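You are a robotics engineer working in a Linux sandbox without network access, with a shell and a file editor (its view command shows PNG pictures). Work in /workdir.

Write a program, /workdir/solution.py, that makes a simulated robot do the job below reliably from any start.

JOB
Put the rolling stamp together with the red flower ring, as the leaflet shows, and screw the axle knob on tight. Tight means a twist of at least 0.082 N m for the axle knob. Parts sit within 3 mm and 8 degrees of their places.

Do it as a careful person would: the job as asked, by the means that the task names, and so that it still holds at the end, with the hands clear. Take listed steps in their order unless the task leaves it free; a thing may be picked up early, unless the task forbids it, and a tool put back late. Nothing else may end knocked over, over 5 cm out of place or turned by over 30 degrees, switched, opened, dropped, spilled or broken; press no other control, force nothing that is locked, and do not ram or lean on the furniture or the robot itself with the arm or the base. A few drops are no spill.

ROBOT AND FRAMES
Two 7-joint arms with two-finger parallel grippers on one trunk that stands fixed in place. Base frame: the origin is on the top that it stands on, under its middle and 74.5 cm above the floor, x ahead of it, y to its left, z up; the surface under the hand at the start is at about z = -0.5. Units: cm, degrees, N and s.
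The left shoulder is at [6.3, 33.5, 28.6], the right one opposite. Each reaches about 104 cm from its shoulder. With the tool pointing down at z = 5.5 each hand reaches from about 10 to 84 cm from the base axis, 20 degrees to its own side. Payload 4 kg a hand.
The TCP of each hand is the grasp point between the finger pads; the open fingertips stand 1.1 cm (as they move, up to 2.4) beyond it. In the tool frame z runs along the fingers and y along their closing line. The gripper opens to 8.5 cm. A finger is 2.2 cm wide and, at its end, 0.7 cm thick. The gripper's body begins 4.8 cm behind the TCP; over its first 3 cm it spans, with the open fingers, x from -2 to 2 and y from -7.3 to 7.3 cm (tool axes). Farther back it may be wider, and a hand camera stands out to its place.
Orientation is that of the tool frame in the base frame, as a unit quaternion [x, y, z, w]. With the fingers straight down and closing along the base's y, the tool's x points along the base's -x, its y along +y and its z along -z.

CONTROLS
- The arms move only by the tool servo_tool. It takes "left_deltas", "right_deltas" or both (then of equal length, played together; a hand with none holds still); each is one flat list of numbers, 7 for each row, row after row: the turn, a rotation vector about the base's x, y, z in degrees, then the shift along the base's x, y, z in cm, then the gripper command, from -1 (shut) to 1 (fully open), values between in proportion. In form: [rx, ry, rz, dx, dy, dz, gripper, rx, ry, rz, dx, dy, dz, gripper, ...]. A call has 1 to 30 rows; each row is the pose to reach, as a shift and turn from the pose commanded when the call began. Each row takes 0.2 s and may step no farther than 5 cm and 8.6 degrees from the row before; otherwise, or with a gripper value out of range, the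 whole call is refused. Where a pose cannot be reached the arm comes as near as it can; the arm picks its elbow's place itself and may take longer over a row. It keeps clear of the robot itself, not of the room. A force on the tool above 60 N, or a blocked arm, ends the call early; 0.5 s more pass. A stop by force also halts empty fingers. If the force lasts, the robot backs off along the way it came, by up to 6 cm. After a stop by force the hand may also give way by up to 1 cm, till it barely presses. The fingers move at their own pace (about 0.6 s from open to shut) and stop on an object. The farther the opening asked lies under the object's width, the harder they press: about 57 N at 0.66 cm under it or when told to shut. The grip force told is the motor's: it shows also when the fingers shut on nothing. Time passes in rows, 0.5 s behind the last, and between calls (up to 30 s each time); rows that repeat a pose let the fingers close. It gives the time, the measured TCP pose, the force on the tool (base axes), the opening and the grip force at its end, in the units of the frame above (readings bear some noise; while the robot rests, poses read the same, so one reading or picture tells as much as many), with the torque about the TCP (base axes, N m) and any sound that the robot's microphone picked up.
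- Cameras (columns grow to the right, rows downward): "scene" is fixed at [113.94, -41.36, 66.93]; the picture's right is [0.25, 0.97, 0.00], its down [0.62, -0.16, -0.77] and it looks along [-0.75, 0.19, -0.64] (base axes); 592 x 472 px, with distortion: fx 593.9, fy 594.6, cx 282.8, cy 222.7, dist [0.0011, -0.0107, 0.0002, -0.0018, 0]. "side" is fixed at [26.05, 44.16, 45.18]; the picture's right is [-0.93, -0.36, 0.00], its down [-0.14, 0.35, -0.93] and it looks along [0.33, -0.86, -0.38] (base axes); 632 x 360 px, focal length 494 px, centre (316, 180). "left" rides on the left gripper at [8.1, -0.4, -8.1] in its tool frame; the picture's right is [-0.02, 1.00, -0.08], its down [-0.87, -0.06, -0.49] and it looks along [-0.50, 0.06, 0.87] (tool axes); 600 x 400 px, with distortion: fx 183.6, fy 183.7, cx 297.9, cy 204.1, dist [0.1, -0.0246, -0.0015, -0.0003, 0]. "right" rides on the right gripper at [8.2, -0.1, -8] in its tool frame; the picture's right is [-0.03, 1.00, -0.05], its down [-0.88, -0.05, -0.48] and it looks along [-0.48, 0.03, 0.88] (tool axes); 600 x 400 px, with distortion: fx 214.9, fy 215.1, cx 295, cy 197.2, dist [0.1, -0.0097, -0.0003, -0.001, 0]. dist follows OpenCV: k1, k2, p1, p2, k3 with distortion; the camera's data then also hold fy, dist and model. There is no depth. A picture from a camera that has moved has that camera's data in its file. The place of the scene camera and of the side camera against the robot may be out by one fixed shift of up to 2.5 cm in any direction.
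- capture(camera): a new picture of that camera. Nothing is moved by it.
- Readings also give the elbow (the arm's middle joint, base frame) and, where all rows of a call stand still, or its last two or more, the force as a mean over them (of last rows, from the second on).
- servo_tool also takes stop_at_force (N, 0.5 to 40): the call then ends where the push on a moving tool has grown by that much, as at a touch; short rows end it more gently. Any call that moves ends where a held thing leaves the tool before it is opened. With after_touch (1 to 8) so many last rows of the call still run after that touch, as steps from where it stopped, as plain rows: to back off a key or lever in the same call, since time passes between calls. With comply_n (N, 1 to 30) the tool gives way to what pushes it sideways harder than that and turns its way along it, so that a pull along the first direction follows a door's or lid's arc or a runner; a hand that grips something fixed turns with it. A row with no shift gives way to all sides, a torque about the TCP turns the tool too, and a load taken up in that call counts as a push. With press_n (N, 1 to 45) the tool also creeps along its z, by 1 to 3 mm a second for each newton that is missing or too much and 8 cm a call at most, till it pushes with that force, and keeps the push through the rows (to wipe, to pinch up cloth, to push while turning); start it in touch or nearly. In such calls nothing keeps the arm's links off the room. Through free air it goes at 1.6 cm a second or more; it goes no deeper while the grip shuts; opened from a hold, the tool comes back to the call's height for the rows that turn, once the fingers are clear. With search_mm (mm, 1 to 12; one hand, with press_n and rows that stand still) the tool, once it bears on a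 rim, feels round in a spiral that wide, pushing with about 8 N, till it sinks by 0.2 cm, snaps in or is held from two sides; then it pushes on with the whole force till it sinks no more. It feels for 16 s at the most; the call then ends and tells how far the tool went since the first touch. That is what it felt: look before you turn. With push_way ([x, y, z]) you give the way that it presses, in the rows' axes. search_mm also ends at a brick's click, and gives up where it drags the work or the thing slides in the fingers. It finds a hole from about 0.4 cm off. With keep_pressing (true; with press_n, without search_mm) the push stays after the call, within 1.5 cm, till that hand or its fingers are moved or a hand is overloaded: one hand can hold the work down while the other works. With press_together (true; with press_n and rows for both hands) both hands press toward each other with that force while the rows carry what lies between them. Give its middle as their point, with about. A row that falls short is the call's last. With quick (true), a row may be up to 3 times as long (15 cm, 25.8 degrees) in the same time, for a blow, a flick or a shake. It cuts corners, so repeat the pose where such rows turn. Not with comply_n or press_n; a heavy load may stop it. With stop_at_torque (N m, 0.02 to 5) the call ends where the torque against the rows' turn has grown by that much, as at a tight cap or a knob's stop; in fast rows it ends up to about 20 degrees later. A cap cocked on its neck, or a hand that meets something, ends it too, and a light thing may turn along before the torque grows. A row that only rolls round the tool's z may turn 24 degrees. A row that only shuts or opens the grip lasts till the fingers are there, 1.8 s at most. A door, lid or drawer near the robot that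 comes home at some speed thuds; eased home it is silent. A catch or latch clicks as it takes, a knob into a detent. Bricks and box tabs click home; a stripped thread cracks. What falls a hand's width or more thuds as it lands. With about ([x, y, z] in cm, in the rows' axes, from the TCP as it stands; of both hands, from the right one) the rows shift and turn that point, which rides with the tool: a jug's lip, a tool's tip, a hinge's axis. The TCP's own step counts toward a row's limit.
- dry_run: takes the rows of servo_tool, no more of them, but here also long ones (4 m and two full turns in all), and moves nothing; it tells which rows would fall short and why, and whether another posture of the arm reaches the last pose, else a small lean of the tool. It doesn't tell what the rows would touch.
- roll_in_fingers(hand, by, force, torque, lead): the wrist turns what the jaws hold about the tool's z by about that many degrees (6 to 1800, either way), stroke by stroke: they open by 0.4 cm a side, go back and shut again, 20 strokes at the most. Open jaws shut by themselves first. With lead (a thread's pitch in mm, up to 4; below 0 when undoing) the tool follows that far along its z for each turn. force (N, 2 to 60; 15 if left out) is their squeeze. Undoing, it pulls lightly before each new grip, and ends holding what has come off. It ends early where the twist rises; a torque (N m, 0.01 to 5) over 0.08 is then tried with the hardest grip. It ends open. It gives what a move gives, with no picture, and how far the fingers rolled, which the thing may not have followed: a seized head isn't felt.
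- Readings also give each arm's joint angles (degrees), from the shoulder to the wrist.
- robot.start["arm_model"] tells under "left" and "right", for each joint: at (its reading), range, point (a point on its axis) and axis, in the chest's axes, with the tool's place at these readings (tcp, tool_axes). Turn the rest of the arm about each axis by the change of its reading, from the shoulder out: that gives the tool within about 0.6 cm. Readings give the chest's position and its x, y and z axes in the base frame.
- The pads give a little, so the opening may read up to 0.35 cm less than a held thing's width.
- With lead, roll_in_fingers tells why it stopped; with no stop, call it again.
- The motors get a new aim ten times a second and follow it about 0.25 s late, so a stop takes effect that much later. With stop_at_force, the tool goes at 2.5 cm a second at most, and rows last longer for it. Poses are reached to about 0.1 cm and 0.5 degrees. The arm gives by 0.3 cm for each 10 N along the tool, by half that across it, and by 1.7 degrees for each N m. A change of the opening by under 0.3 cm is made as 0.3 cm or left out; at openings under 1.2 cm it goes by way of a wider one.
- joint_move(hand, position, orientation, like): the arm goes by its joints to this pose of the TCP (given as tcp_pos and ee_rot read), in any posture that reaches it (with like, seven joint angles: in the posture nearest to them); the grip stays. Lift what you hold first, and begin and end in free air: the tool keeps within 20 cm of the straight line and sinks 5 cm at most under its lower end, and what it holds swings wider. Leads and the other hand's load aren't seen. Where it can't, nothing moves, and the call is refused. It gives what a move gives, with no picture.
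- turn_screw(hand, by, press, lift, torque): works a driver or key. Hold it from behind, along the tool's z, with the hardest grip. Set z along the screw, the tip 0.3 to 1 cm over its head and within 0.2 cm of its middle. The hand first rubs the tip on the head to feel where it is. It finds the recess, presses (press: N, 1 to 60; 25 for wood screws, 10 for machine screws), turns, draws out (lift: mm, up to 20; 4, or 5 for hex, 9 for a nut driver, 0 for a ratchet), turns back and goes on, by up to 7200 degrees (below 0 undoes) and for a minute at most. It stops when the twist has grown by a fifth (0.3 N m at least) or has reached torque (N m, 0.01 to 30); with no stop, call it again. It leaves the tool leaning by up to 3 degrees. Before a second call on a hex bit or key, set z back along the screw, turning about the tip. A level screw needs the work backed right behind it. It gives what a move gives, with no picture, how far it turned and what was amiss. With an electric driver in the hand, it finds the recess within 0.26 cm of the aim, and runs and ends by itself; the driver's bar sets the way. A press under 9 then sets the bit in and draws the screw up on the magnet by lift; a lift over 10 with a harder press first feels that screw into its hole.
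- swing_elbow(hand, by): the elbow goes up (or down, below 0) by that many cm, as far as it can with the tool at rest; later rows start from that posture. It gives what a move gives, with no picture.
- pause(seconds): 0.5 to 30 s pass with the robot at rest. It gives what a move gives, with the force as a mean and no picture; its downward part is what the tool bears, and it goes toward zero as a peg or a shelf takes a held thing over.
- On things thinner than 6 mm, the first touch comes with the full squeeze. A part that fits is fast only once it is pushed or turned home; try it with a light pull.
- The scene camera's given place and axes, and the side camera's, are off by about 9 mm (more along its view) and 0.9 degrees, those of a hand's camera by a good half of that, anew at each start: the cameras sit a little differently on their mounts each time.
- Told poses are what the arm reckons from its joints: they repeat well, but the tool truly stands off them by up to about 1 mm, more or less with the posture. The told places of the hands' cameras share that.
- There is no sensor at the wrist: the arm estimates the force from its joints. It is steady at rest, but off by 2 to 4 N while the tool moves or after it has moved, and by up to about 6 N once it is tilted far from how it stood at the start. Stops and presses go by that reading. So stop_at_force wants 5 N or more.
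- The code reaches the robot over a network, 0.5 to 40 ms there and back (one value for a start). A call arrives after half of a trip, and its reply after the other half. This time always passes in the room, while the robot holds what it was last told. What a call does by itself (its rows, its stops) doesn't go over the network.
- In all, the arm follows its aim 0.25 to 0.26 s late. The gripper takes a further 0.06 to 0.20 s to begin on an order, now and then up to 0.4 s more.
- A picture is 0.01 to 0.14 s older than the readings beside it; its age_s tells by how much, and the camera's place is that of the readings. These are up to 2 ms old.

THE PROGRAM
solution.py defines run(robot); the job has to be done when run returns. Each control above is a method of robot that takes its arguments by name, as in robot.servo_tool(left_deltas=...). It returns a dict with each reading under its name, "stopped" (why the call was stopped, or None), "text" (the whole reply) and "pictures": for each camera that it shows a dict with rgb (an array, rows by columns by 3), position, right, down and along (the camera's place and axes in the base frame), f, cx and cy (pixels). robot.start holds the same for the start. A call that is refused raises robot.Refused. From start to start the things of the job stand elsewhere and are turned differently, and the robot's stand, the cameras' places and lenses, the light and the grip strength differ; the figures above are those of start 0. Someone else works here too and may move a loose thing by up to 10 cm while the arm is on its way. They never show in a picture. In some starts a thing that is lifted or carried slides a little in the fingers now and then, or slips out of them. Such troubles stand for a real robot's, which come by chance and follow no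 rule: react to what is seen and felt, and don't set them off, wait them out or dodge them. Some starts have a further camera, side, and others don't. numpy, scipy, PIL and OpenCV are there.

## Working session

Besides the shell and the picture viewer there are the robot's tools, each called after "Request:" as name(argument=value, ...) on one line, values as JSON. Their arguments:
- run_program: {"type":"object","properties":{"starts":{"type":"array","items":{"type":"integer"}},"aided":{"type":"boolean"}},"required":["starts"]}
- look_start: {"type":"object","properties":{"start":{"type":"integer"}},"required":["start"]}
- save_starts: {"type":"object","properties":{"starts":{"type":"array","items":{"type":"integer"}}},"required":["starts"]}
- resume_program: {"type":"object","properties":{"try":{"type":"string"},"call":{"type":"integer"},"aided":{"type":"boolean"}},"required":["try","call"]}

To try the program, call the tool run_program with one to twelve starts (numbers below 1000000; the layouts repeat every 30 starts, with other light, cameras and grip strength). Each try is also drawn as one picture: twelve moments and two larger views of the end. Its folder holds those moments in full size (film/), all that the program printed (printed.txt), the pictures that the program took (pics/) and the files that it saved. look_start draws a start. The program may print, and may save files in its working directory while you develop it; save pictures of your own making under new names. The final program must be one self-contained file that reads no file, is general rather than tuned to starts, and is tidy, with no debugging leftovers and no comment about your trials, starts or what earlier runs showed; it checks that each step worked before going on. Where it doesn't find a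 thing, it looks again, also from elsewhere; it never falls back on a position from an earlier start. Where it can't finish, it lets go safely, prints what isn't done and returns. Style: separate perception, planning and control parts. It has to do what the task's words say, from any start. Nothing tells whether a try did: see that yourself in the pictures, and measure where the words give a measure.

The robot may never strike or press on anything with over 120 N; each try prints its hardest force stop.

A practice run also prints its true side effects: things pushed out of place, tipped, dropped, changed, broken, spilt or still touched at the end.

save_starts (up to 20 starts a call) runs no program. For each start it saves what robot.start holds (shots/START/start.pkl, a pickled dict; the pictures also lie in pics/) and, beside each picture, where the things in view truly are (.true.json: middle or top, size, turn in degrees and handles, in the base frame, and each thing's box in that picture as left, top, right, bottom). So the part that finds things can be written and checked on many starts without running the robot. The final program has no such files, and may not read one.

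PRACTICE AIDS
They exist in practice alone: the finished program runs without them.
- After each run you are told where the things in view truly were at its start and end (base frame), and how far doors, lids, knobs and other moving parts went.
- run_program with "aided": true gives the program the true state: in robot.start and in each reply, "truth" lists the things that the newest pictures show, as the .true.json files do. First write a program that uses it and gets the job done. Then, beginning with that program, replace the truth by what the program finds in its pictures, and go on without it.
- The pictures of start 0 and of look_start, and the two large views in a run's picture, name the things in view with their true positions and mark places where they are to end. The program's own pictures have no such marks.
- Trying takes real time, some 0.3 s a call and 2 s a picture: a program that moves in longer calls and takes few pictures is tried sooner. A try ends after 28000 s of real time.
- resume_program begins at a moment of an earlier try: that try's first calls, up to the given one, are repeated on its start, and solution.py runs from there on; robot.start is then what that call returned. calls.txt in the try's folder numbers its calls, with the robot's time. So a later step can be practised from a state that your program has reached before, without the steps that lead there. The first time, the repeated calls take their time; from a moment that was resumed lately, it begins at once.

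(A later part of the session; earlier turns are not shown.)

Request:
run_program(starts=[278,279,280,281,282,283,284,285,286,287,288,289])

```text
start 278: the program ran to its end; ended at 551 s after 291 calls; force stops 0; side effects: none; picture: runs/079_start278/film.png
truly, at the start (base frame, cm): roller handle middle [79.3, -29.4, 3.5], turned 153.0 degrees; spacer middle [45.9, -32.3, 0.7], turned 49.0 degrees; roller drum middle [74.0, -42.5, 1.7], turned 10.0 degrees; flower ring middle [56.3, -11.2, 1.5], turned 159.0 degrees; side disc middle [49.6, -21.4, 0.8], turned -139.0 degrees; axle knob middle [34.3, -10.4, 0.8], turned 91.0 degrees; rolling stamp leaflet middle [41.3, -51.4, 12.8], turned 134.0 degrees; dot ring middle [63.8, -41.3, 1.5], turned 142.0 degrees; project board middle [54.8, -25.2, -0.2], turned 142.0 degrees
truly, at the end (base frame, cm): roller handle middle [66.7, -28.4, 3.5], turned 152.0 degrees; spacer middle [73.5, -32.0, 1.2], turned 53.0 degrees; roller drum middle [73.5, -32.0, 3.2], turned 42.0 degrees; flower ring middle [73.5, -32.0, 3.4], turned 161.0 degrees; side disc middle [73.5, -32.0, 5.4], turned -133.0 degrees; axle knob middle [73.5, -32.0, 6.7], turned 78.0 degrees; rolling stamp leaflet middle [41.3, -51.4, 12.8], turned 134.0 degrees; dot ring middle [63.8, -41.3, 1.5], turned 142.0 degrees; project board middle [54.9, -25.2, -0.2], turned 142.0 degrees
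the right hand did not arrive (stopped in row 7 (right hand): the held thing left the tool; the commanded pose is now the measured one); trying again
the spacer is not on the axle; trying again
The stamp is put together and its axle knob is tight.

start 279: the program ran to its end; ended at 499 s after 257 calls; force stops 0; side effects: none; picture: runs/079_start279/film.png
truly, at the start (base frame, cm): roller handle middle [51.2, 24.1, 3.7], turned -147.0 degrees; spacer middle [65.7, 26.5, 0.9], turned 113.0 degrees; roller drum middle [71.4, 36.0, 1.9], turned -125.0 degrees; flower ring middle [34.1, 29.6, 1.7], turned 38.0 degrees; side disc middle [54.1, 10.7, 1.0], turned 56.0 degrees; axle knob middle [51.0, 32.9, 1.0], turned 131.0 degrees; rolling stamp leaflet middle [53.8, -4.9, 13.0], turned -174.0 degrees; project board middle [54.3, 22.2, 0.0], turned -172.0 degrees
truly, at the end (base frame, cm): roller handle middle [47.0, 17.8, 3.7], turned -146.0 degrees; spacer middle [53.3, 22.0, 1.4], turned 99.0 degrees; roller drum middle [53.3, 22.1, 3.4], turned -149.0 degrees; flower ring middle [53.4, 22.1, 3.6], turned 70.0 degrees; side disc middle [53.3, 22.1, 5.6], turned 61.0 degrees; axle knob middle [53.3, 22.1, 6.9], turned 115.0 degrees; rolling stamp leaflet middle [53.8, -4.9, 13.0], turned -174.0 degrees
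The stamp is put together and its axle knob is tight.

start 280: the program ran to its end; ended at 552 s after 295 calls; force stops 0; side effects: none; picture: runs/079_start280/film.png
truly, at the start (base frame, cm): roller handle middle [46.0, -15.2, 3.3], turned 22.0 degrees; spacer middle [65.6, -30.7, 0.5], turned 28.0 degrees; roller drum middle [65.1, -20.9, 1.5], turned -79.0 degrees; flower ring middle [45.2, -34.1, 1.3], turned -94.0 degrees; side disc middle [30.6, -22.3, 0.6], turned 168.0 degrees; axle knob middle [71.1, -37.7, 0.6], turned 122.0 degrees; rolling stamp leaflet middle [32.3, -48.9, 12.6], turned 134.0 degrees; dot ring middle [62.1, -43.5, 1.3], turned 140.0 degrees; project board middle [53.5, -27.2, -0.4], turned 140.0 degrees
truly, at the end (base frame, cm): roller handle middle [44.2, -15.1, 3.3], turned 37.0 degrees; spacer middle [38.1, -19.7, 1.0], turned -7.0 degrees; roller drum middle [38.1, -19.7, 3.0], turned -173.0 degrees; flower ring middle [38.1, -19.7, 3.2], turned -126.0 degrees; side disc middle [38.1, -19.7, 5.2], turned 172.0 degrees; axle knob middle [38.1, -19.7, 6.5], turned 102.0 degrees; rolling stamp leaflet middle [32.3, -48.9, 12.6], turned 134.0 degrees; dot ring middle [62.1, -43.5, 1.3], turned 140.0 degrees; project board middle [53.5, -27.2, -0.4], turned 140.0 degrees
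the right hand did not arrive (stopped in row 7 (right hand): the held thing left the tool; the commanded pose is now the measured one); trying again
the drum is not on the axle; trying again
The stamp is put together and its axle knob is tight.

start 281: the program ran to its end; ended at 584 s after 309 calls; force stops 0; side effects: none; picture: runs/079_start281/film.png
truly, at the start (base frame, cm): roller handle middle [60.6, -5.8, 3.8], turned -132.0 degrees; spacer middle [85.8, -18.7, 1.0], turned 36.0 degrees; roller drum middle [67.1, -22.1, 2.0], turned 153.0 degrees; flower ring middle [48.5, 2.5, 1.8], turned 110.0 degrees; side disc middle [43.6, -3.9, 1.1], turned -137.0 degrees; axle knob middle [82.8, -16.2, 1.1], turned -141.0 degrees; rolling stamp leaflet middle [41.8, -40.7, 13.0], turned 150.0 degrees; project board middle [66.0, -18.7, 0.1], turned 142.0 degrees; dot ring middle [75.1, -34.7, 1.8], turned 142.0 degrees
truly, at the end (base frame, cm): roller handle middle [58.0, -8.6, 3.8], turned -164.0 degrees; spacer middle [65.4, -6.5, 1.5], turned 93.0 degrees; roller drum middle [65.4, -6.5, 3.5], turned -150.0 degrees; flower ring middle [65.4, -6.5, 3.7], turned 137.0 degrees; side disc middle [65.4, -6.5, 5.7], turned -108.0 degrees; axle knob middle [65.4, -6.5, 7.0], turned -85.0 degrees; rolling stamp leaflet middle [41.8, -40.7, 13.0], turned 150.0 degrees; project board middle [66.0, -18.7, 0.1], turned 142.0 degrees
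The stamp is put together and its axle knob is tight.

start 282: the program ran to its end; ended at 623 s after 336 calls; force stops 0; side effects: none; picture: runs/079_start282/film.png
truly, at the start (base frame, cm): roller handle middle [44.2, 20.8, 3.9], turned -114.0 degrees; spacer middle [53.3, 25.0, 1.1], turned 77.0 degrees; roller drum middle [64.9, 29.6, 2.1], turned -15.0 degrees; flower ring middle [17.0, 21.9, 1.9], turned 84.0 degrees; side disc middle [35.0, 9.3, 1.2], turned 93.0 degrees; axle knob middle [26.7, 29.5, 1.2], turned -75.0 degrees; rolling stamp leaflet middle [36.4, -12.8, 13.1], turned -169.0 degrees; project board middle [41.6, 18.3, 0.2], turned 178.0 degrees; dot ring middle [58.3, 10.7, 1.9], turned 178.0 degrees
truly, at the end (base frame, cm): roller handle middle [44.2, 20.5, 3.9], turned -113.0 degrees; spacer middle [47.2, 27.5, 1.6], turned 88.0 degrees; roller drum middle [47.2, 27.5, 3.6], turned -8.0 degrees; flower ring middle [47.2, 27.5, 3.8], turned 131.0 degrees; side disc middle [47.2, 27.5, 5.8], turned 145.0 degrees; axle knob middle [47.2, 27.5, 7.1], turned -57.0 degrees; rolling stamp leaflet middle [36.4, -12.8, 13.1], turned -169.0 degrees; project board middle [41.6, 18.3, 0.2], turned 178.0 degrees
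the left hand did not arrive (stopped in row 4 (left hand): the held thing left the tool; the commanded pose is now the measured one); trying again
the drum is not on the axle; trying again
the left hand did not arrive (stopped in row 6 (left hand): the held thing left the tool; the commanded pose is now the measured one); trying again
the drum is not on the axle; trying again
The stamp is put together and its axle knob is tight.

start 283: the program ran to its end; ended at 535 s after 287 calls; force stops 0; side effects: none; picture: runs/079_start283/film.png
truly, at the start (base frame, cm): roller handle middle [25.4, 51.2, 3.9], turned -147.0 degrees; spacer middle [60.8, 63.4, 1.0], turned -123.0 degrees; roller drum middle [32.5, 41.1, 2.1], turned -97.0 degrees; flower ring middle [43.1, 34.8, 1.9], turned -48.0 degrees; side disc middle [22.3, 40.2, 1.1], turned 91.0 degrees; axle knob middle [32.3, 29.9, 1.2], turned -4.0 degrees; rolling stamp leaflet middle [55.5, 15.4, 13.1], turned -150.0 degrees; project board middle [40.3, 46.0, 0.2], turned -153.0 degrees; dot ring middle [58.6, 47.6, 1.9], turned -153.0 degrees
truly, at the end (base frame, cm): roller handle middle [45.5, 51.3, 3.9], turned -118.0 degrees; spacer middle [49.1, 58.1, 1.5], turned -136.0 degrees; roller drum middle [49.0, 58.1, 3.6], turned -55.0 degrees; flower ring middle [49.1, 58.2, 3.8], turned -39.0 degrees; side disc middle [49.0, 58.1, 5.7], turned 86.0 degrees; axle knob middle [49.0, 58.1, 7.1], turned 78.0 degrees; project board middle [40.3, 46.1, 0.2], turned -153.0 degrees; dot ring middle [58.6, 47.6, 1.9], turned -153.0 degrees; rolling stamp leaflet middle [55.5, 15.4, 13.1], turned -150.0 degrees
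The stamp is put together and its axle knob is tight.

start 284: the program ran to its end; ended at 528 s after 282 calls; force stops 0; side effects: none; picture: runs/079_start284/film.png
truly, at the start (base frame, cm): roller handle middle [36.9, 45.1, 3.4], turned -91.0 degrees; spacer middle [52.8, 45.3, 0.6], turned 149.0 degrees; roller drum middle [43.6, 31.0, 1.6], turned -137.0 degrees; flower ring middle [60.4, 62.0, 1.4], turned 113.0 degrees; side disc middle [27.7, 21.0, 0.7], turned 88.0 degrees; axle knob middle [21.8, 27.8, 0.7], turned -90.0 degrees; project board middle [43.4, 43.7, -0.3], turned -143.0 degrees; dot ring middle [61.2, 48.3, 1.4], turned -143.0 degrees; rolling stamp leaflet middle [54.9, 10.7, 12.7], turned -137.0 degrees
truly, at the end (base frame, cm): roller handle middle [37.3, 45.0, 3.4], turned -92.0 degrees; spacer middle [37.5, 52.6, 1.1], turned 172.0 degrees; roller drum middle [37.5, 52.6, 3.1], turned -99.0 degrees; flower ring middle [37.5, 52.7, 3.3], turned 118.0 degrees; side disc middle [37.5, 52.7, 5.3], turned 151.0 degrees; axle knob middle [37.5, 52.7, 6.6], turned -33.0 degrees; project board middle [43.3, 43.7, -0.3], turned -143.0 degrees; rolling stamp leaflet middle [54.9, 10.7, 12.7], turned -137.0 degrees; dot ring middle [61.1, 48.3, 1.4], turned -143.0 degrees
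The stamp is put together and its axle knob is tight.

start 285: the program ran to its end; ended at 524 s after 281 calls; force stops 0; side effects: none; picture: runs/079_start285/film.png
truly, at the start (base frame, cm): roller handle middle [64.0, 12.8, 4.0], turned 17.0 degrees; spacer middle [84.8, 15.1, 1.2], turned -123.0 degrees; roller drum middle [50.4, 29.7, 2.2], turned -48.0 degrees; flower ring middle [61.1, 22.5, 2.0], turned 142.0 degrees; side disc middle [45.9, 11.0, 1.3], turned 125.0 degrees; axle knob middle [53.7, 4.7, 1.3], turned -167.0 degrees; rolling stamp leaflet middle [60.4, -10.5, 13.2], turned -179.0 degrees; project board middle [62.4, 16.6, 0.3], turned 178.0 degrees
truly, at the end (base frame, cm): roller handle middle [46.2, 21.8, 4.0], turned -44.0 degrees; spacer middle [40.7, 27.1, 1.7], turned -71.0 degrees; roller drum middle [40.6, 27.1, 3.7], turned -18.0 degrees; flower ring middle [40.7, 27.1, 3.9], turned 177.0 degrees; side disc middle [40.6, 27.1, 5.9], turned 145.0 degrees; axle knob middle [40.7, 27.1, 7.2], turned -109.0 degrees; rolling stamp leaflet middle [60.4, -10.5, 13.2], turned -179.0 degrees; project board middle [62.4, 16.6, 0.3], turned 178.0 degrees
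The stamp is put together and its axle knob is tight.

start 286: the program ran to its end; ended at 665 s after 361 calls; force stops 0; side effects: none; picture: runs/079_start286/film.png
truly, at the start (base frame, cm): roller handle middle [77.0, -20.3, 3.8], turned 134.0 degrees; spacer middle [66.8, -25.4, 0.9], turned -44.0 degrees; roller drum middle [58.8, -3.9, 2.0], turned -84.0 degrees; flower ring middle [60.3, -27.8, 1.8], turned -109.0 degrees; side disc middle [42.7, 6.8, 0.9], turned -179.0 degrees; axle knob middle [58.1, -19.6, 1.1], turned 18.0 degrees; rolling stamp leaflet middle [49.1, -44.8, 13.0], turned 149.0 degrees; project board middle [61.5, -17.0, 0.1], turned 152.0 degrees; dot ring middle [73.1, -31.3, 1.8], turned 152.0 degrees
truly, at the end (base frame, cm): roller handle middle [60.7, -13.9, 3.8], turned 164.0 degrees; spacer middle [68.1, -16.0, 1.4], turned -11.0 degrees; roller drum middle [68.1, -16.0, 3.5], turned -107.0 degrees; flower ring middle [68.0, -16.0, 3.7], turned -76.0 degrees; side disc middle [68.1, -16.0, 5.6], turned -128.0 degrees; axle knob middle [68.1, -16.0, 7.0], turned 30.0 degrees; rolling stamp leaflet middle [49.1, -44.8, 13.0], turned 149.0 degrees; project board middle [61.5, -17.0, 0.1], turned 151.0 degrees
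the right hand did not arrive (stopped in row 5 (right hand): the held thing left the tool; the commanded pose is now the measured one); trying again
the drum is not on the axle; trying again
the drum has slid in the fingers; trying again
The stamp is put together and its axle knob is tight.

start 287: the program ran to its end; ended at 526 s after 281 calls; force stops 0; side effects: none; picture: runs/079_start287/film.png
truly, at the start (base frame, cm): roller handle middle [44.8, 29.8, 3.7], turned -102.0 degrees; spacer middle [91.7, 44.4, 0.9], turned -67.0 degrees; roller drum middle [47.8, 12.6, 1.9], turned 21.0 degrees; flower ring middle [69.4, 28.4, 1.7], turned -138.0 degrees; side disc middle [60.1, 41.0, 1.0], turned -129.0 degrees; axle knob middle [70.7, 41.8, 1.0], turned -39.0 degrees; rolling stamp leaflet middle [64.3, 0.0, 13.0], turned -167.0 degrees
truly, at the end (base frame, cm): roller handle middle [48.8, 27.8, 3.7], turned -74.0 degrees; spacer middle [46.7, 35.1, 1.4], turned -46.0 degrees; roller drum middle [46.7, 35.1, 3.4], turned 72.0 degrees; flower ring middle [46.7, 35.0, 3.6], turned -106.0 degrees; side disc middle [46.7, 35.1, 5.6], turned -119.0 degrees; axle knob middle [46.7, 35.1, 6.9], turned -22.0 degrees; rolling stamp leaflet middle [64.3, 0.0, 13.0], turned -167.0 degrees
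The stamp is put together and its axle knob is tight.

start 288: the program ran to its end; ended at 514 s after 272 calls; force stops 0; side effects: none; picture: runs/079_start288/film.png
truly, at the start (base frame, cm): roller handle middle [50.1, 29.5, 4.0], turned -4.0 degrees; spacer middle [50.9, 8.9, 1.1], turned 154.0 degrees; roller drum middle [72.5, 25.0, 2.2], turned -122.0 degrees; flower ring middle [29.9, 20.9, 1.9], turned -74.0 degrees; side disc middle [35.0, 28.5, 1.2], turned 22.0 degrees; axle knob middle [58.4, 17.0, 1.3], turned -89.0 degrees; rolling stamp leaflet middle [54.1, -10.9, 13.2], turned -176.0 degrees; project board middle [47.7, 17.0, 0.3], turned -177.0 degrees; dot ring middle [65.1, 11.0, 1.9], turned -177.0 degrees
truly, at the end (base frame, cm): roller handle middle [39.7, 20.3, 4.0], turned -128.0 degrees; spacer middle [44.5, 26.3, 1.6], turned -177.0 degrees; roller drum middle [44.5, 26.3, 3.7], turned -113.0 degrees; flower ring middle [44.4, 26.4, 3.8], turned 2.0 degrees; side disc middle [44.5, 26.3, 5.8], turned 82.0 degrees; axle knob middle [44.5, 26.3, 7.2], turned -69.0 degrees; rolling stamp leaflet middle [54.1, -10.9, 13.2], turned -176.0 degrees; project board middle [47.7, 17.0, 0.3], turned -177.0 degrees
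The stamp is put together and its axle knob is tight.

start 289: the program ran to its end; ended at 557 s after 300 calls; force stops 0; side effects: none; picture: runs/079_start289/film.png
truly, at the start (base frame, cm): roller handle middle [40.4, 22.1, 3.4], turned -31.0 degrees; spacer middle [54.9, 9.3, 0.6], turned -73.0 degrees; roller drum middle [20.7, 28.0, 1.6], turned 122.0 degrees; flower ring middle [65.3, 23.8, 1.4], turned 58.0 degrees; side disc middle [22.2, 9.3, 0.7], turned 150.0 degrees; axle knob middle [68.9, 16.8, 0.7], turned 127.0 degrees; rolling stamp leaflet middle [36.9, -11.5, 12.6], turned 170.0 degrees; project board middle [47.6, 19.3, -0.3], turned 178.0 degrees; dot ring middle [64.4, 11.9, 1.4], turned 178.0 degrees
truly, at the end (base frame, cm): roller handle middle [36.3, 15.4, 3.4], turned -51.0 degrees; spacer middle [31.5, 21.4, 1.1], turned -26.0 degrees; roller drum middle [31.5, 21.4, 3.1], turned 142.0 degrees; flower ring middle [31.5, 21.4, 3.3], turned 83.0 degrees; side disc middle [31.5, 21.4, 5.3], turned 168.0 degrees; axle knob middle [31.5, 21.4, 6.6], turned 144.0 degrees; rolling stamp leaflet middle [36.9, -11.5, 12.6], turned 170.0 degrees; project board middle [47.6, 19.3, -0.3], turned 178.0 degrees
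the handle has been moved; trying again
The stamp is put together and its axle knob is tight.
```

Request:
run_program(starts=[290,291,292,293,294,295,296,297,298,299,600,601])

```text
start 290: the program ran to its end; ended at 613 s after 327 calls; force stops 0; side effects: none; picture: runs/080_start290/film.png
truly, at the start (base frame, cm): roller handle middle [50.9, -27.2, 3.4], turned 21.0 degrees; spacer middle [55.8, -41.2, 0.6], turned -162.0 degrees; roller drum middle [39.8, -14.2, 1.6], turned -178.0 degrees; flower ring middle [70.5, -36.4, 1.4], turned -145.0 degrees; side disc middle [45.1, -10.2, 0.5], turned -60.0 degrees; axle knob middle [37.1, -36.1, 0.7], turned -113.0 degrees; rolling stamp leaflet middle [29.3, -52.4, 12.6], turned 131.0 degrees; dot ring middle [56.7, -49.4, 1.4], turned 137.0 degrees; project board middle [49.1, -32.7, -0.3], turned 137.0 degrees
truly, at the end (base frame, cm): roller handle middle [44.9, -24.0, 3.4], turned 50.0 degrees; spacer middle [40.0, -29.9, 1.1], turned -174.0 degrees; roller drum middle [40.0, -29.9, 3.1], turned 119.0 degrees; flower ring middle [40.0, -29.9, 3.3], turned -158.0 degrees; side disc middle [40.0, -29.9, 5.3], turned -133.0 degrees; axle knob middle [40.0, -29.9, 6.6], turned 148.0 degrees; rolling stamp leaflet middle [29.3, -52.4, 12.6], turned 131.0 degrees; project board middle [49.1, -32.7, -0.3], turned 137.0 degrees; dot ring middle [56.7, -49.4, 1.4], turned 137.0 degrees
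the right hand did not arrive (stopped in row 5 (right hand): the held thing left the tool; the commanded pose is now the measured one); trying again
the drum is not on the axle; trying again
The stamp is put together and its axle knob is tight.

start 291: the program ran to its end; ended at 555 s after 289 calls; force stops 0; side effects: none; picture: runs/080_start291/film.png
truly, at the start (base frame, cm): roller handle middle [63.4, -19.8, 3.3], turned -165.0 degrees; spacer middle [49.7, -10.6, 0.4], turned 68.0 degrees; roller drum middle [39.1, -19.6, 1.5], turned 25.0 degrees; flower ring middle [51.3, -28.4, 1.2], turned -4.0 degrees; side disc middle [28.5, -14.2, 0.5], turned 67.0 degrees; axle knob middle [38.0, -29.4, 0.6], turned 139.0 degrees; rolling stamp leaflet middle [29.7, -47.9, 12.5], turned 133.0 degrees; dot ring middle [61.5, -42.7, 1.2], turned 139.0 degrees; project board middle [53.3, -26.2, -0.4], turned 139.0 degrees
truly, at the end (base frame, cm): roller handle middle [57.2, -22.7, 3.3], turned 150.0 degrees; spacer middle [63.8, -26.5, 0.9], turned 85.0 degrees; roller drum middle [63.8, -26.5, 3.0], turned 27.0 degrees; flower ring middle [63.8, -26.5, 3.1], turned 13.0 degrees; side disc middle [63.8, -26.5, 5.1], turned 81.0 degrees; axle knob middle [63.8, -26.6, 6.5], turned 164.0 degrees; rolling stamp leaflet middle [30.8, -47.3, 12.5], turned 131.0 degrees; dot ring middle [61.5, -42.7, 1.2], turned 139.0 degrees; project board middle [53.4, -26.2, -0.4], turned 139.0 degrees
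The stamp is put together and its axle knob is tight.

start 292: the program ran to its end; ended at 548 s after 286 calls; force stops 0; side effects: none; picture: runs/080_start292/film.png
truly, at the start (base frame, cm): roller handle middle [64.4, -23.9, 3.1], turned 134.0 degrees; spacer middle [51.3, -4.3, 0.3], turned -63.0 degrees; roller drum middle [80.1, -27.3, 1.3], turned -179.0 degrees; flower ring middle [66.3, -15.0, 1.1], turned -3.0 degrees; side disc middle [38.3, -1.5, -0.3], turned 115.0 degrees; axle knob middle [52.7, -7.4, 0.4], turned 23.0 degrees; rolling stamp leaflet middle [35.5, -44.8, 12.3], turned 156.0 degrees; dot ring middle [70.9, -41.2, 1.1], turned 144.0 degrees; project board middle [61.1, -25.7, -0.6], turned 144.0 degrees
truly, at the end (base frame, cm): roller handle middle [65.0, -23.3, 3.1], turned 128.0 degrees; spacer middle [69.7, -29.4, 0.8], turned -149.0 degrees; roller drum middle [69.7, -29.3, 2.8], turned -168.0 degrees; flower ring middle [69.7, -29.3, 3.0], turned 0.0 degrees; side disc middle [69.7, -29.4, 5.0], turned 103.0 degrees; axle knob middle [69.7, -29.4, 6.3], turned 19.0 degrees; rolling stamp leaflet middle [35.5, -44.8, 12.3], turned 156.0 degrees; project board middle [61.2, -25.7, -0.6], turned 144.0 degrees
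The stamp is put together and its axle knob is tight.

start 293: the program ran to its end; ended at 565 s after 301 calls; force stops 0; side effects: none; picture: runs/080_start293/film.png
truly, at the start (base frame, cm): roller handle middle [46.7, 45.0, 3.4], turned 99.0 degrees; spacer middle [50.5, 52.1, 0.5], turned 18.0 degrees; roller drum middle [27.3, 38.9, 1.6], turned 88.0 degrees; flower ring middle [61.8, 62.6, 1.3], turned -36.0 degrees; side disc middle [55.5, 35.9, 0.6], turned -66.0 degrees; axle knob middle [21.1, 30.0, 0.7], turned 90.0 degrees; rolling stamp leaflet middle [64.5, 16.4, 12.6], turned -157.0 degrees; project board middle [45.6, 40.3, -0.3], turned -150.0 degrees; dot ring middle [63.8, 42.8, 1.3], turned -150.0 degrees
truly, at the end (base frame, cm): roller handle middle [42.5, 30.9, 3.4], turned -130.0 degrees; roller drum middle [47.4, 36.8, 3.1], turned 100.0 degrees; flower ring middle [47.4, 36.8, 3.2], turned -65.0 degrees; side disc middle [47.4, 36.7, 5.2], turned -73.0 degrees; axle knob middle [47.4, 36.8, 6.5], turned 103.0 degrees; project board middle [45.6, 40.3, -0.3], turned -150.0 degrees; dot ring middle [63.8, 42.7, 1.3], turned -150.0 degrees
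The stamp is put together and its axle knob is tight.

start 294: the program ran to its end; ended at 547 s after 283 calls; force stops 0; side effects: none; picture: runs/080_start294/film.png
truly, at the start (base frame, cm): roller handle middle [62.0, -36.2, 3.1], turned -155.0 degrees; spacer middle [69.1, -38.5, 0.3], turned 158.0 degrees; roller drum middle [74.0, -43.4, 1.3], turned -19.0 degrees; flower ring middle [51.2, -15.9, 1.1], turned 11.0 degrees; side disc middle [40.6, -37.4, 0.4], turned 42.0 degrees; axle knob middle [36.5, -8.2, 0.4], turned 119.0 degrees; rolling stamp leaflet middle [28.4, -52.4, 12.3], turned 129.0 degrees; dot ring middle [55.5, -48.5, 1.1], turned 132.0 degrees; project board middle [49.4, -31.2, -0.6], turned 132.0 degrees
truly, at the end (base frame, cm): roller handle middle [56.0, -32.3, 3.1], turned 173.0 degrees; spacer middle [63.6, -33.1, 0.8], turned -153.0 degrees; roller drum middle [63.6, -33.1, 2.8], turned 32.0 degrees; flower ring middle [63.6, -33.1, 3.0], turned 33.0 degrees; side disc middle [63.6, -33.1, 5.0], turned 90.0 degrees; axle knob middle [63.6, -33.1, 6.3], turned 126.0 degrees; rolling stamp leaflet middle [28.4, -52.4, 12.3], turned 129.0 degrees; dot ring middle [55.5, -48.5, 1.1], turned 132.0 degrees; project board middle [49.4, -31.2, -0.6], turned 132.0 degrees
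The stamp is put together and its axle knob is tight.

start 295: the program ran to its end; ended at 617 s after 332 calls; force stops 0; side effects: none; picture: runs/080_start295/film.png
truly, at the start (base frame, cm): roller handle middle [66.1, 36.1, 3.8], turned 133.0 degrees; spacer middle [50.5, 38.0, 0.9], turned 114.0 degrees; roller drum middle [49.8, 17.5, 2.0], turned 38.0 degrees; flower ring middle [38.4, 34.5, 1.7], turned -147.0 degrees; side disc middle [27.9, 22.2, 1.0], turned -156.0 degrees; axle knob middle [43.5, 24.5, 1.1], turned 31.0 degrees; rolling stamp leaflet middle [40.9, -6.5, 13.0], turned -164.0 degrees; project board middle [46.8, 25.1, 0.1], turned -172.0 degrees; dot ring middle [64.6, 20.7, 1.7], turned -172.0 degrees
truly, at the end (base frame, cm): roller handle middle [62.6, 30.1, 3.8], turned 180.0 degrees; spacer middle [70.3, 30.1, 1.4], turned 149.0 degrees; roller drum middle [70.3, 30.1, 3.5], turned 100.0 degrees; flower ring middle [70.3, 30.1, 3.6], turned -104.0 degrees; side disc middle [70.3, 30.1, 5.6], turned -88.0 degrees; axle knob middle [70.3, 30.1, 7.0], turned 86.0 degrees; rolling stamp leaflet middle [40.9, -6.5, 13.0], turned -164.0 degrees; project board middle [46.8, 25.1, 0.1], turned -172.0 degrees
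the left hand did not arrive (stopped in row 5 (left hand): the held thing left the tool; the commanded pose is now the measured one); trying again
the flower ring has slid in the fingers; trying again
The stamp is put together and its axle knob is tight.

start 296: the program ran to its end; ended at 415 s after 243 calls; force stops 0; side effects: none; picture: runs/080_start296/film.png
truly, at the start (base frame, cm): roller handle middle [59.7, 24.0, 3.9], turned 19.0 degrees; spacer middle [63.4, 4.2, 1.0], turned 78.0 degrees; roller drum middle [44.4, 25.8, 2.1], turned -131.0 degrees; flower ring middle [86.1, 5.8, 1.9], turned -157.0 degrees; side disc middle [38.5, 9.6, 1.1], turned -28.0 degrees; axle knob middle [81.1, 16.6, 1.2], turned 156.0 degrees; rolling stamp leaflet middle [57.1, -17.7, 13.1], turned -168.0 degrees
truly, at the end (base frame, cm): roller handle middle [53.7, 14.6, 3.9], turned -75.0 degrees; spacer middle [51.8, 21.9, 1.5], turned 116.0 degrees; roller drum middle [47.0, 9.8, 2.1], turned -153.0 degrees; flower ring middle [86.1, 5.8, 1.9], turned -157.0 degrees; side disc middle [38.5, 9.6, 1.1], turned -28.0 degrees; axle knob middle [81.2, 16.6, 1.2], turned 156.0 degrees; rolling stamp leaflet middle [57.1, -17.7, 13.1], turned -168.0 degrees
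the left hand did not arrive (stopped in row 4 (left hand): the held thing left the tool; the commanded pose is now the measured one); trying again
the spacer has slid in the fingers; trying again
the left hand did not arrive (stopped in row 5 (left hand): the held thing left the tool; the commanded pose is now the measured one); trying again
the spacer is not on the axle; trying again
the drum has slid in the fingers; trying again
the left hand did not arrive (stopped in row 4 (left hand): the held thing left the tool; the commanded pose is now the measured one); trying again
the drum is not on the axle; trying again
the left hand did not arrive (stopped in row 4 (left hand): the held thing left the tool; the commanded pose is now the measured one); trying again
the drum is not on the axle; trying again
the left hand did not arrive (stopped in row 4 (left hand): the held thing left the tool; the commanded pose is now the measured one); trying again
the drum is not on the axle; trying again
the drum has slid in the fingers. Not done: putting on the drum, putting on the flower ring, putting on the side disc, putting on the axle knob, screwing the axle knob tight.

start 297: the program ran to its end; ended at 539 s after 290 calls; force stops 0; side effects: none; picture: runs/080_start297/film.png
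truly, at the start (base frame, cm): roller handle middle [43.0, 23.7, 3.9], turned -24.0 degrees; spacer middle [75.0, 23.2, 1.0], turned -119.0 degrees; roller drum middle [61.7, 21.8, 2.1], turned -34.0 degrees; flower ring middle [25.4, 25.3, 1.9], turned 140.0 degrees; side disc middle [26.7, 10.0, 1.1], turned -81.0 degrees; axle knob middle [63.3, 27.5, 1.2], turned 64.0 degrees; rolling stamp leaflet middle [47.7, -12.2, 13.1], turned -167.0 degrees; project board middle [48.7, 19.0, 0.2], turned -172.0 degrees
truly, at the end (base frame, cm): roller handle middle [42.3, 22.1, 3.9], turned -42.0 degrees; spacer middle [36.6, 27.3, 1.5], turned -82.0 degrees; roller drum middle [36.6, 27.2, 3.6], turned 9.0 degrees; flower ring middle [36.6, 27.2, 3.8], turned -166.0 degrees; side disc middle [36.6, 27.2, 5.7], turned -2.0 degrees; axle knob middle [36.6, 27.2, 7.1], turned 104.0 degrees; rolling stamp leaflet middle [47.7, -12.2, 13.1], turned -167.0 degrees; project board middle [48.7, 19.0, 0.2], turned -172.0 degrees
The stamp is put together and its axle knob is tight.

start 298: the program ran to its end; ended at 540 s after 286 calls; force stops 0; side effects: none; picture: runs/080_start298/film.png
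truly, at the start (base frame, cm): roller handle middle [41.6, 33.7, 3.8], turned 160.0 degrees; spacer middle [64.6, 41.5, 0.9], turned 62.0 degrees; roller drum middle [64.9, 29.1, 2.0], turned -134.0 degrees; flower ring middle [44.4, 18.7, 1.8], turned 136.0 degrees; side disc middle [52.4, 24.5, 1.0], turned -174.0 degrees; axle knob middle [25.4, 22.8, 1.1], turned -152.0 degrees; rolling stamp leaflet middle [46.2, -4.3, 13.0], turned -172.0 degrees; project board middle [50.1, 29.1, 0.1], turned -179.0 degrees; dot ring middle [67.2, 22.4, 1.8], turned -179.0 degrees
truly, at the end (base frame, cm): roller handle middle [40.1, 27.1, 3.8], turned -157.0 degrees; spacer middle [47.1, 30.0, 1.4], turned 25.0 degrees; roller drum middle [47.1, 30.0, 3.5], turned -131.0 degrees; flower ring middle [47.1, 30.0, 3.7], turned 126.0 degrees; side disc middle [47.1, 30.0, 5.6], turned 167.0 degrees; axle knob middle [47.1, 30.0, 7.0], turned -122.0 degrees; rolling stamp leaflet middle [46.2, -4.3, 13.0], turned -172.0 degrees; project board middle [50.1, 29.0, 0.1], turned -179.0 degrees
The stamp is put together and its axle knob is tight.

start 299: the program ran to its end; ended at 565 s after 295 calls; force stops 0; side effects: none; picture: runs/080_start299/film.png
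truly, at the start (base frame, cm): roller handle middle [47.2, 12.8, 3.8], turned 151.0 degrees; spacer middle [64.1, 3.7, 1.0], turned -172.0 degrees; roller drum middle [82.5, 13.8, 2.0], turned -172.0 degrees; flower ring middle [34.3, 27.4, 1.8], turned 110.0 degrees; side disc middle [51.2, 25.9, 1.1], turned 69.0 degrees; axle knob middle [67.8, 26.6, 1.1], turned 89.0 degrees; rolling stamp leaflet middle [52.1, -16.6, 13.0], turned -170.0 degrees; project board middle [59.6, 14.8, 0.1], turned 173.0 degrees; dot ring middle [75.6, 5.7, 1.8], turned 173.0 degrees
truly, at the end (base frame, cm): roller handle middle [46.6, 12.6, 3.8], turned 150.0 degrees; spacer middle [53.3, 8.7, 1.5], turned 114.0 degrees; roller drum middle [53.3, 8.8, 3.5], turned 111.0 degrees; flower ring middle [53.3, 8.8, 3.7], turned 46.0 degrees; side disc middle [53.3, 8.7, 5.7], turned -15.0 degrees; axle knob middle [53.2, 8.8, 7.0], turned 2.0 degrees; rolling stamp leaflet middle [52.1, -16.6, 13.0], turned -170.0 degrees
The stamp is put together and its axle knob is tight.

start 600: the program ran to its end; ended at 510 s after 270 calls; force stops 0; side effects: none; picture: runs/080_start600/film.png
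truly, at the start (base frame, cm): roller handle middle [52.4, -22.5, 3.5], turned 109.0 degrees; spacer middle [66.9, -46.3, 0.7], turned 84.0 degrees; roller drum middle [34.6, -14.4, 1.7], turned -53.0 degrees; flower ring middle [42.9, -33.2, 1.5], turned -170.0 degrees; side disc middle [25.9, -19.9, 0.8], turned 165.0 degrees; axle knob middle [67.2, -32.6, 0.8], turned -97.0 degrees; rolling stamp leaflet middle [33.9, -54.2, 12.7], turned 137.0 degrees; dot ring middle [57.4, -48.9, 1.5], turned 130.0 degrees; project board middle [51.9, -31.4, -0.2], turned 130.0 degrees
truly, at the end (base frame, cm): roller handle middle [52.4, -22.4, 3.5], turned 108.0 degrees; spacer middle [54.8, -29.7, 1.2], turned 114.0 degrees; roller drum middle [54.8, -29.6, 3.2], turned -58.0 degrees; flower ring middle [54.8, -29.7, 3.4], turned -151.0 degrees; side disc middle [54.8, -29.6, 5.4], turned 149.0 degrees; axle knob middle [54.8, -29.6, 6.7], turned -79.0 degrees; rolling stamp leaflet middle [33.9, -54.2, 12.7], turned 137.0 degrees; dot ring middle [57.4, -48.9, 1.5], turned 130.0 degrees; project board middle [51.9, -31.4, -0.2], turned 130.0 degrees
The stamp is put together and its axle knob is tight.

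start 601: the program ran to its end; ended at 570 s after 300 calls; force stops 0; side effects: none; picture: runs/080_start601/film.png
truly, at the start (base frame, cm): roller handle middle [55.0, -21.0, 3.9], turned -35.0 degrees; spacer middle [69.5, -9.8, 0.7], turned 68.0 degrees; roller drum middle [88.3, -22.8, 2.1], turned 16.0 degrees; flower ring middle [56.0, -6.7, 1.9], turned -5.0 degrees; side disc middle [40.8, -5.6, 1.2], turned 160.0 degrees; axle knob middle [51.1, 0.6, 1.2], turned -49.0 degrees; rolling stamp leaflet middle [45.9, -44.2, 13.1], turned 149.0 degrees; project board middle [60.5, -20.5, 0.2], turned 148.0 degrees; dot ring middle [71.2, -35.4, 1.9], turned 148.0 degrees
truly, at the end (base frame, cm): roller handle middle [41.8, -15.1, 3.9], turned 157.0 degrees; spacer middle [48.8, -18.2, 1.6], turned 34.0 degrees; roller drum middle [48.8, -18.2, 3.6], turned 52.0 degrees; flower ring middle [48.7, -18.1, 3.8], turned -2.0 degrees; side disc middle [48.8, -18.1, 5.8], turned 154.0 degrees; axle knob middle [48.8, -18.2, 7.1], turned -41.0 degrees; rolling stamp leaflet middle [45.9, -44.2, 13.1], turned 149.0 degrees; project board middle [60.6, -20.5, 0.2], turned 148.0 degrees
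The stamp is put together and its axle knob is tight.
```

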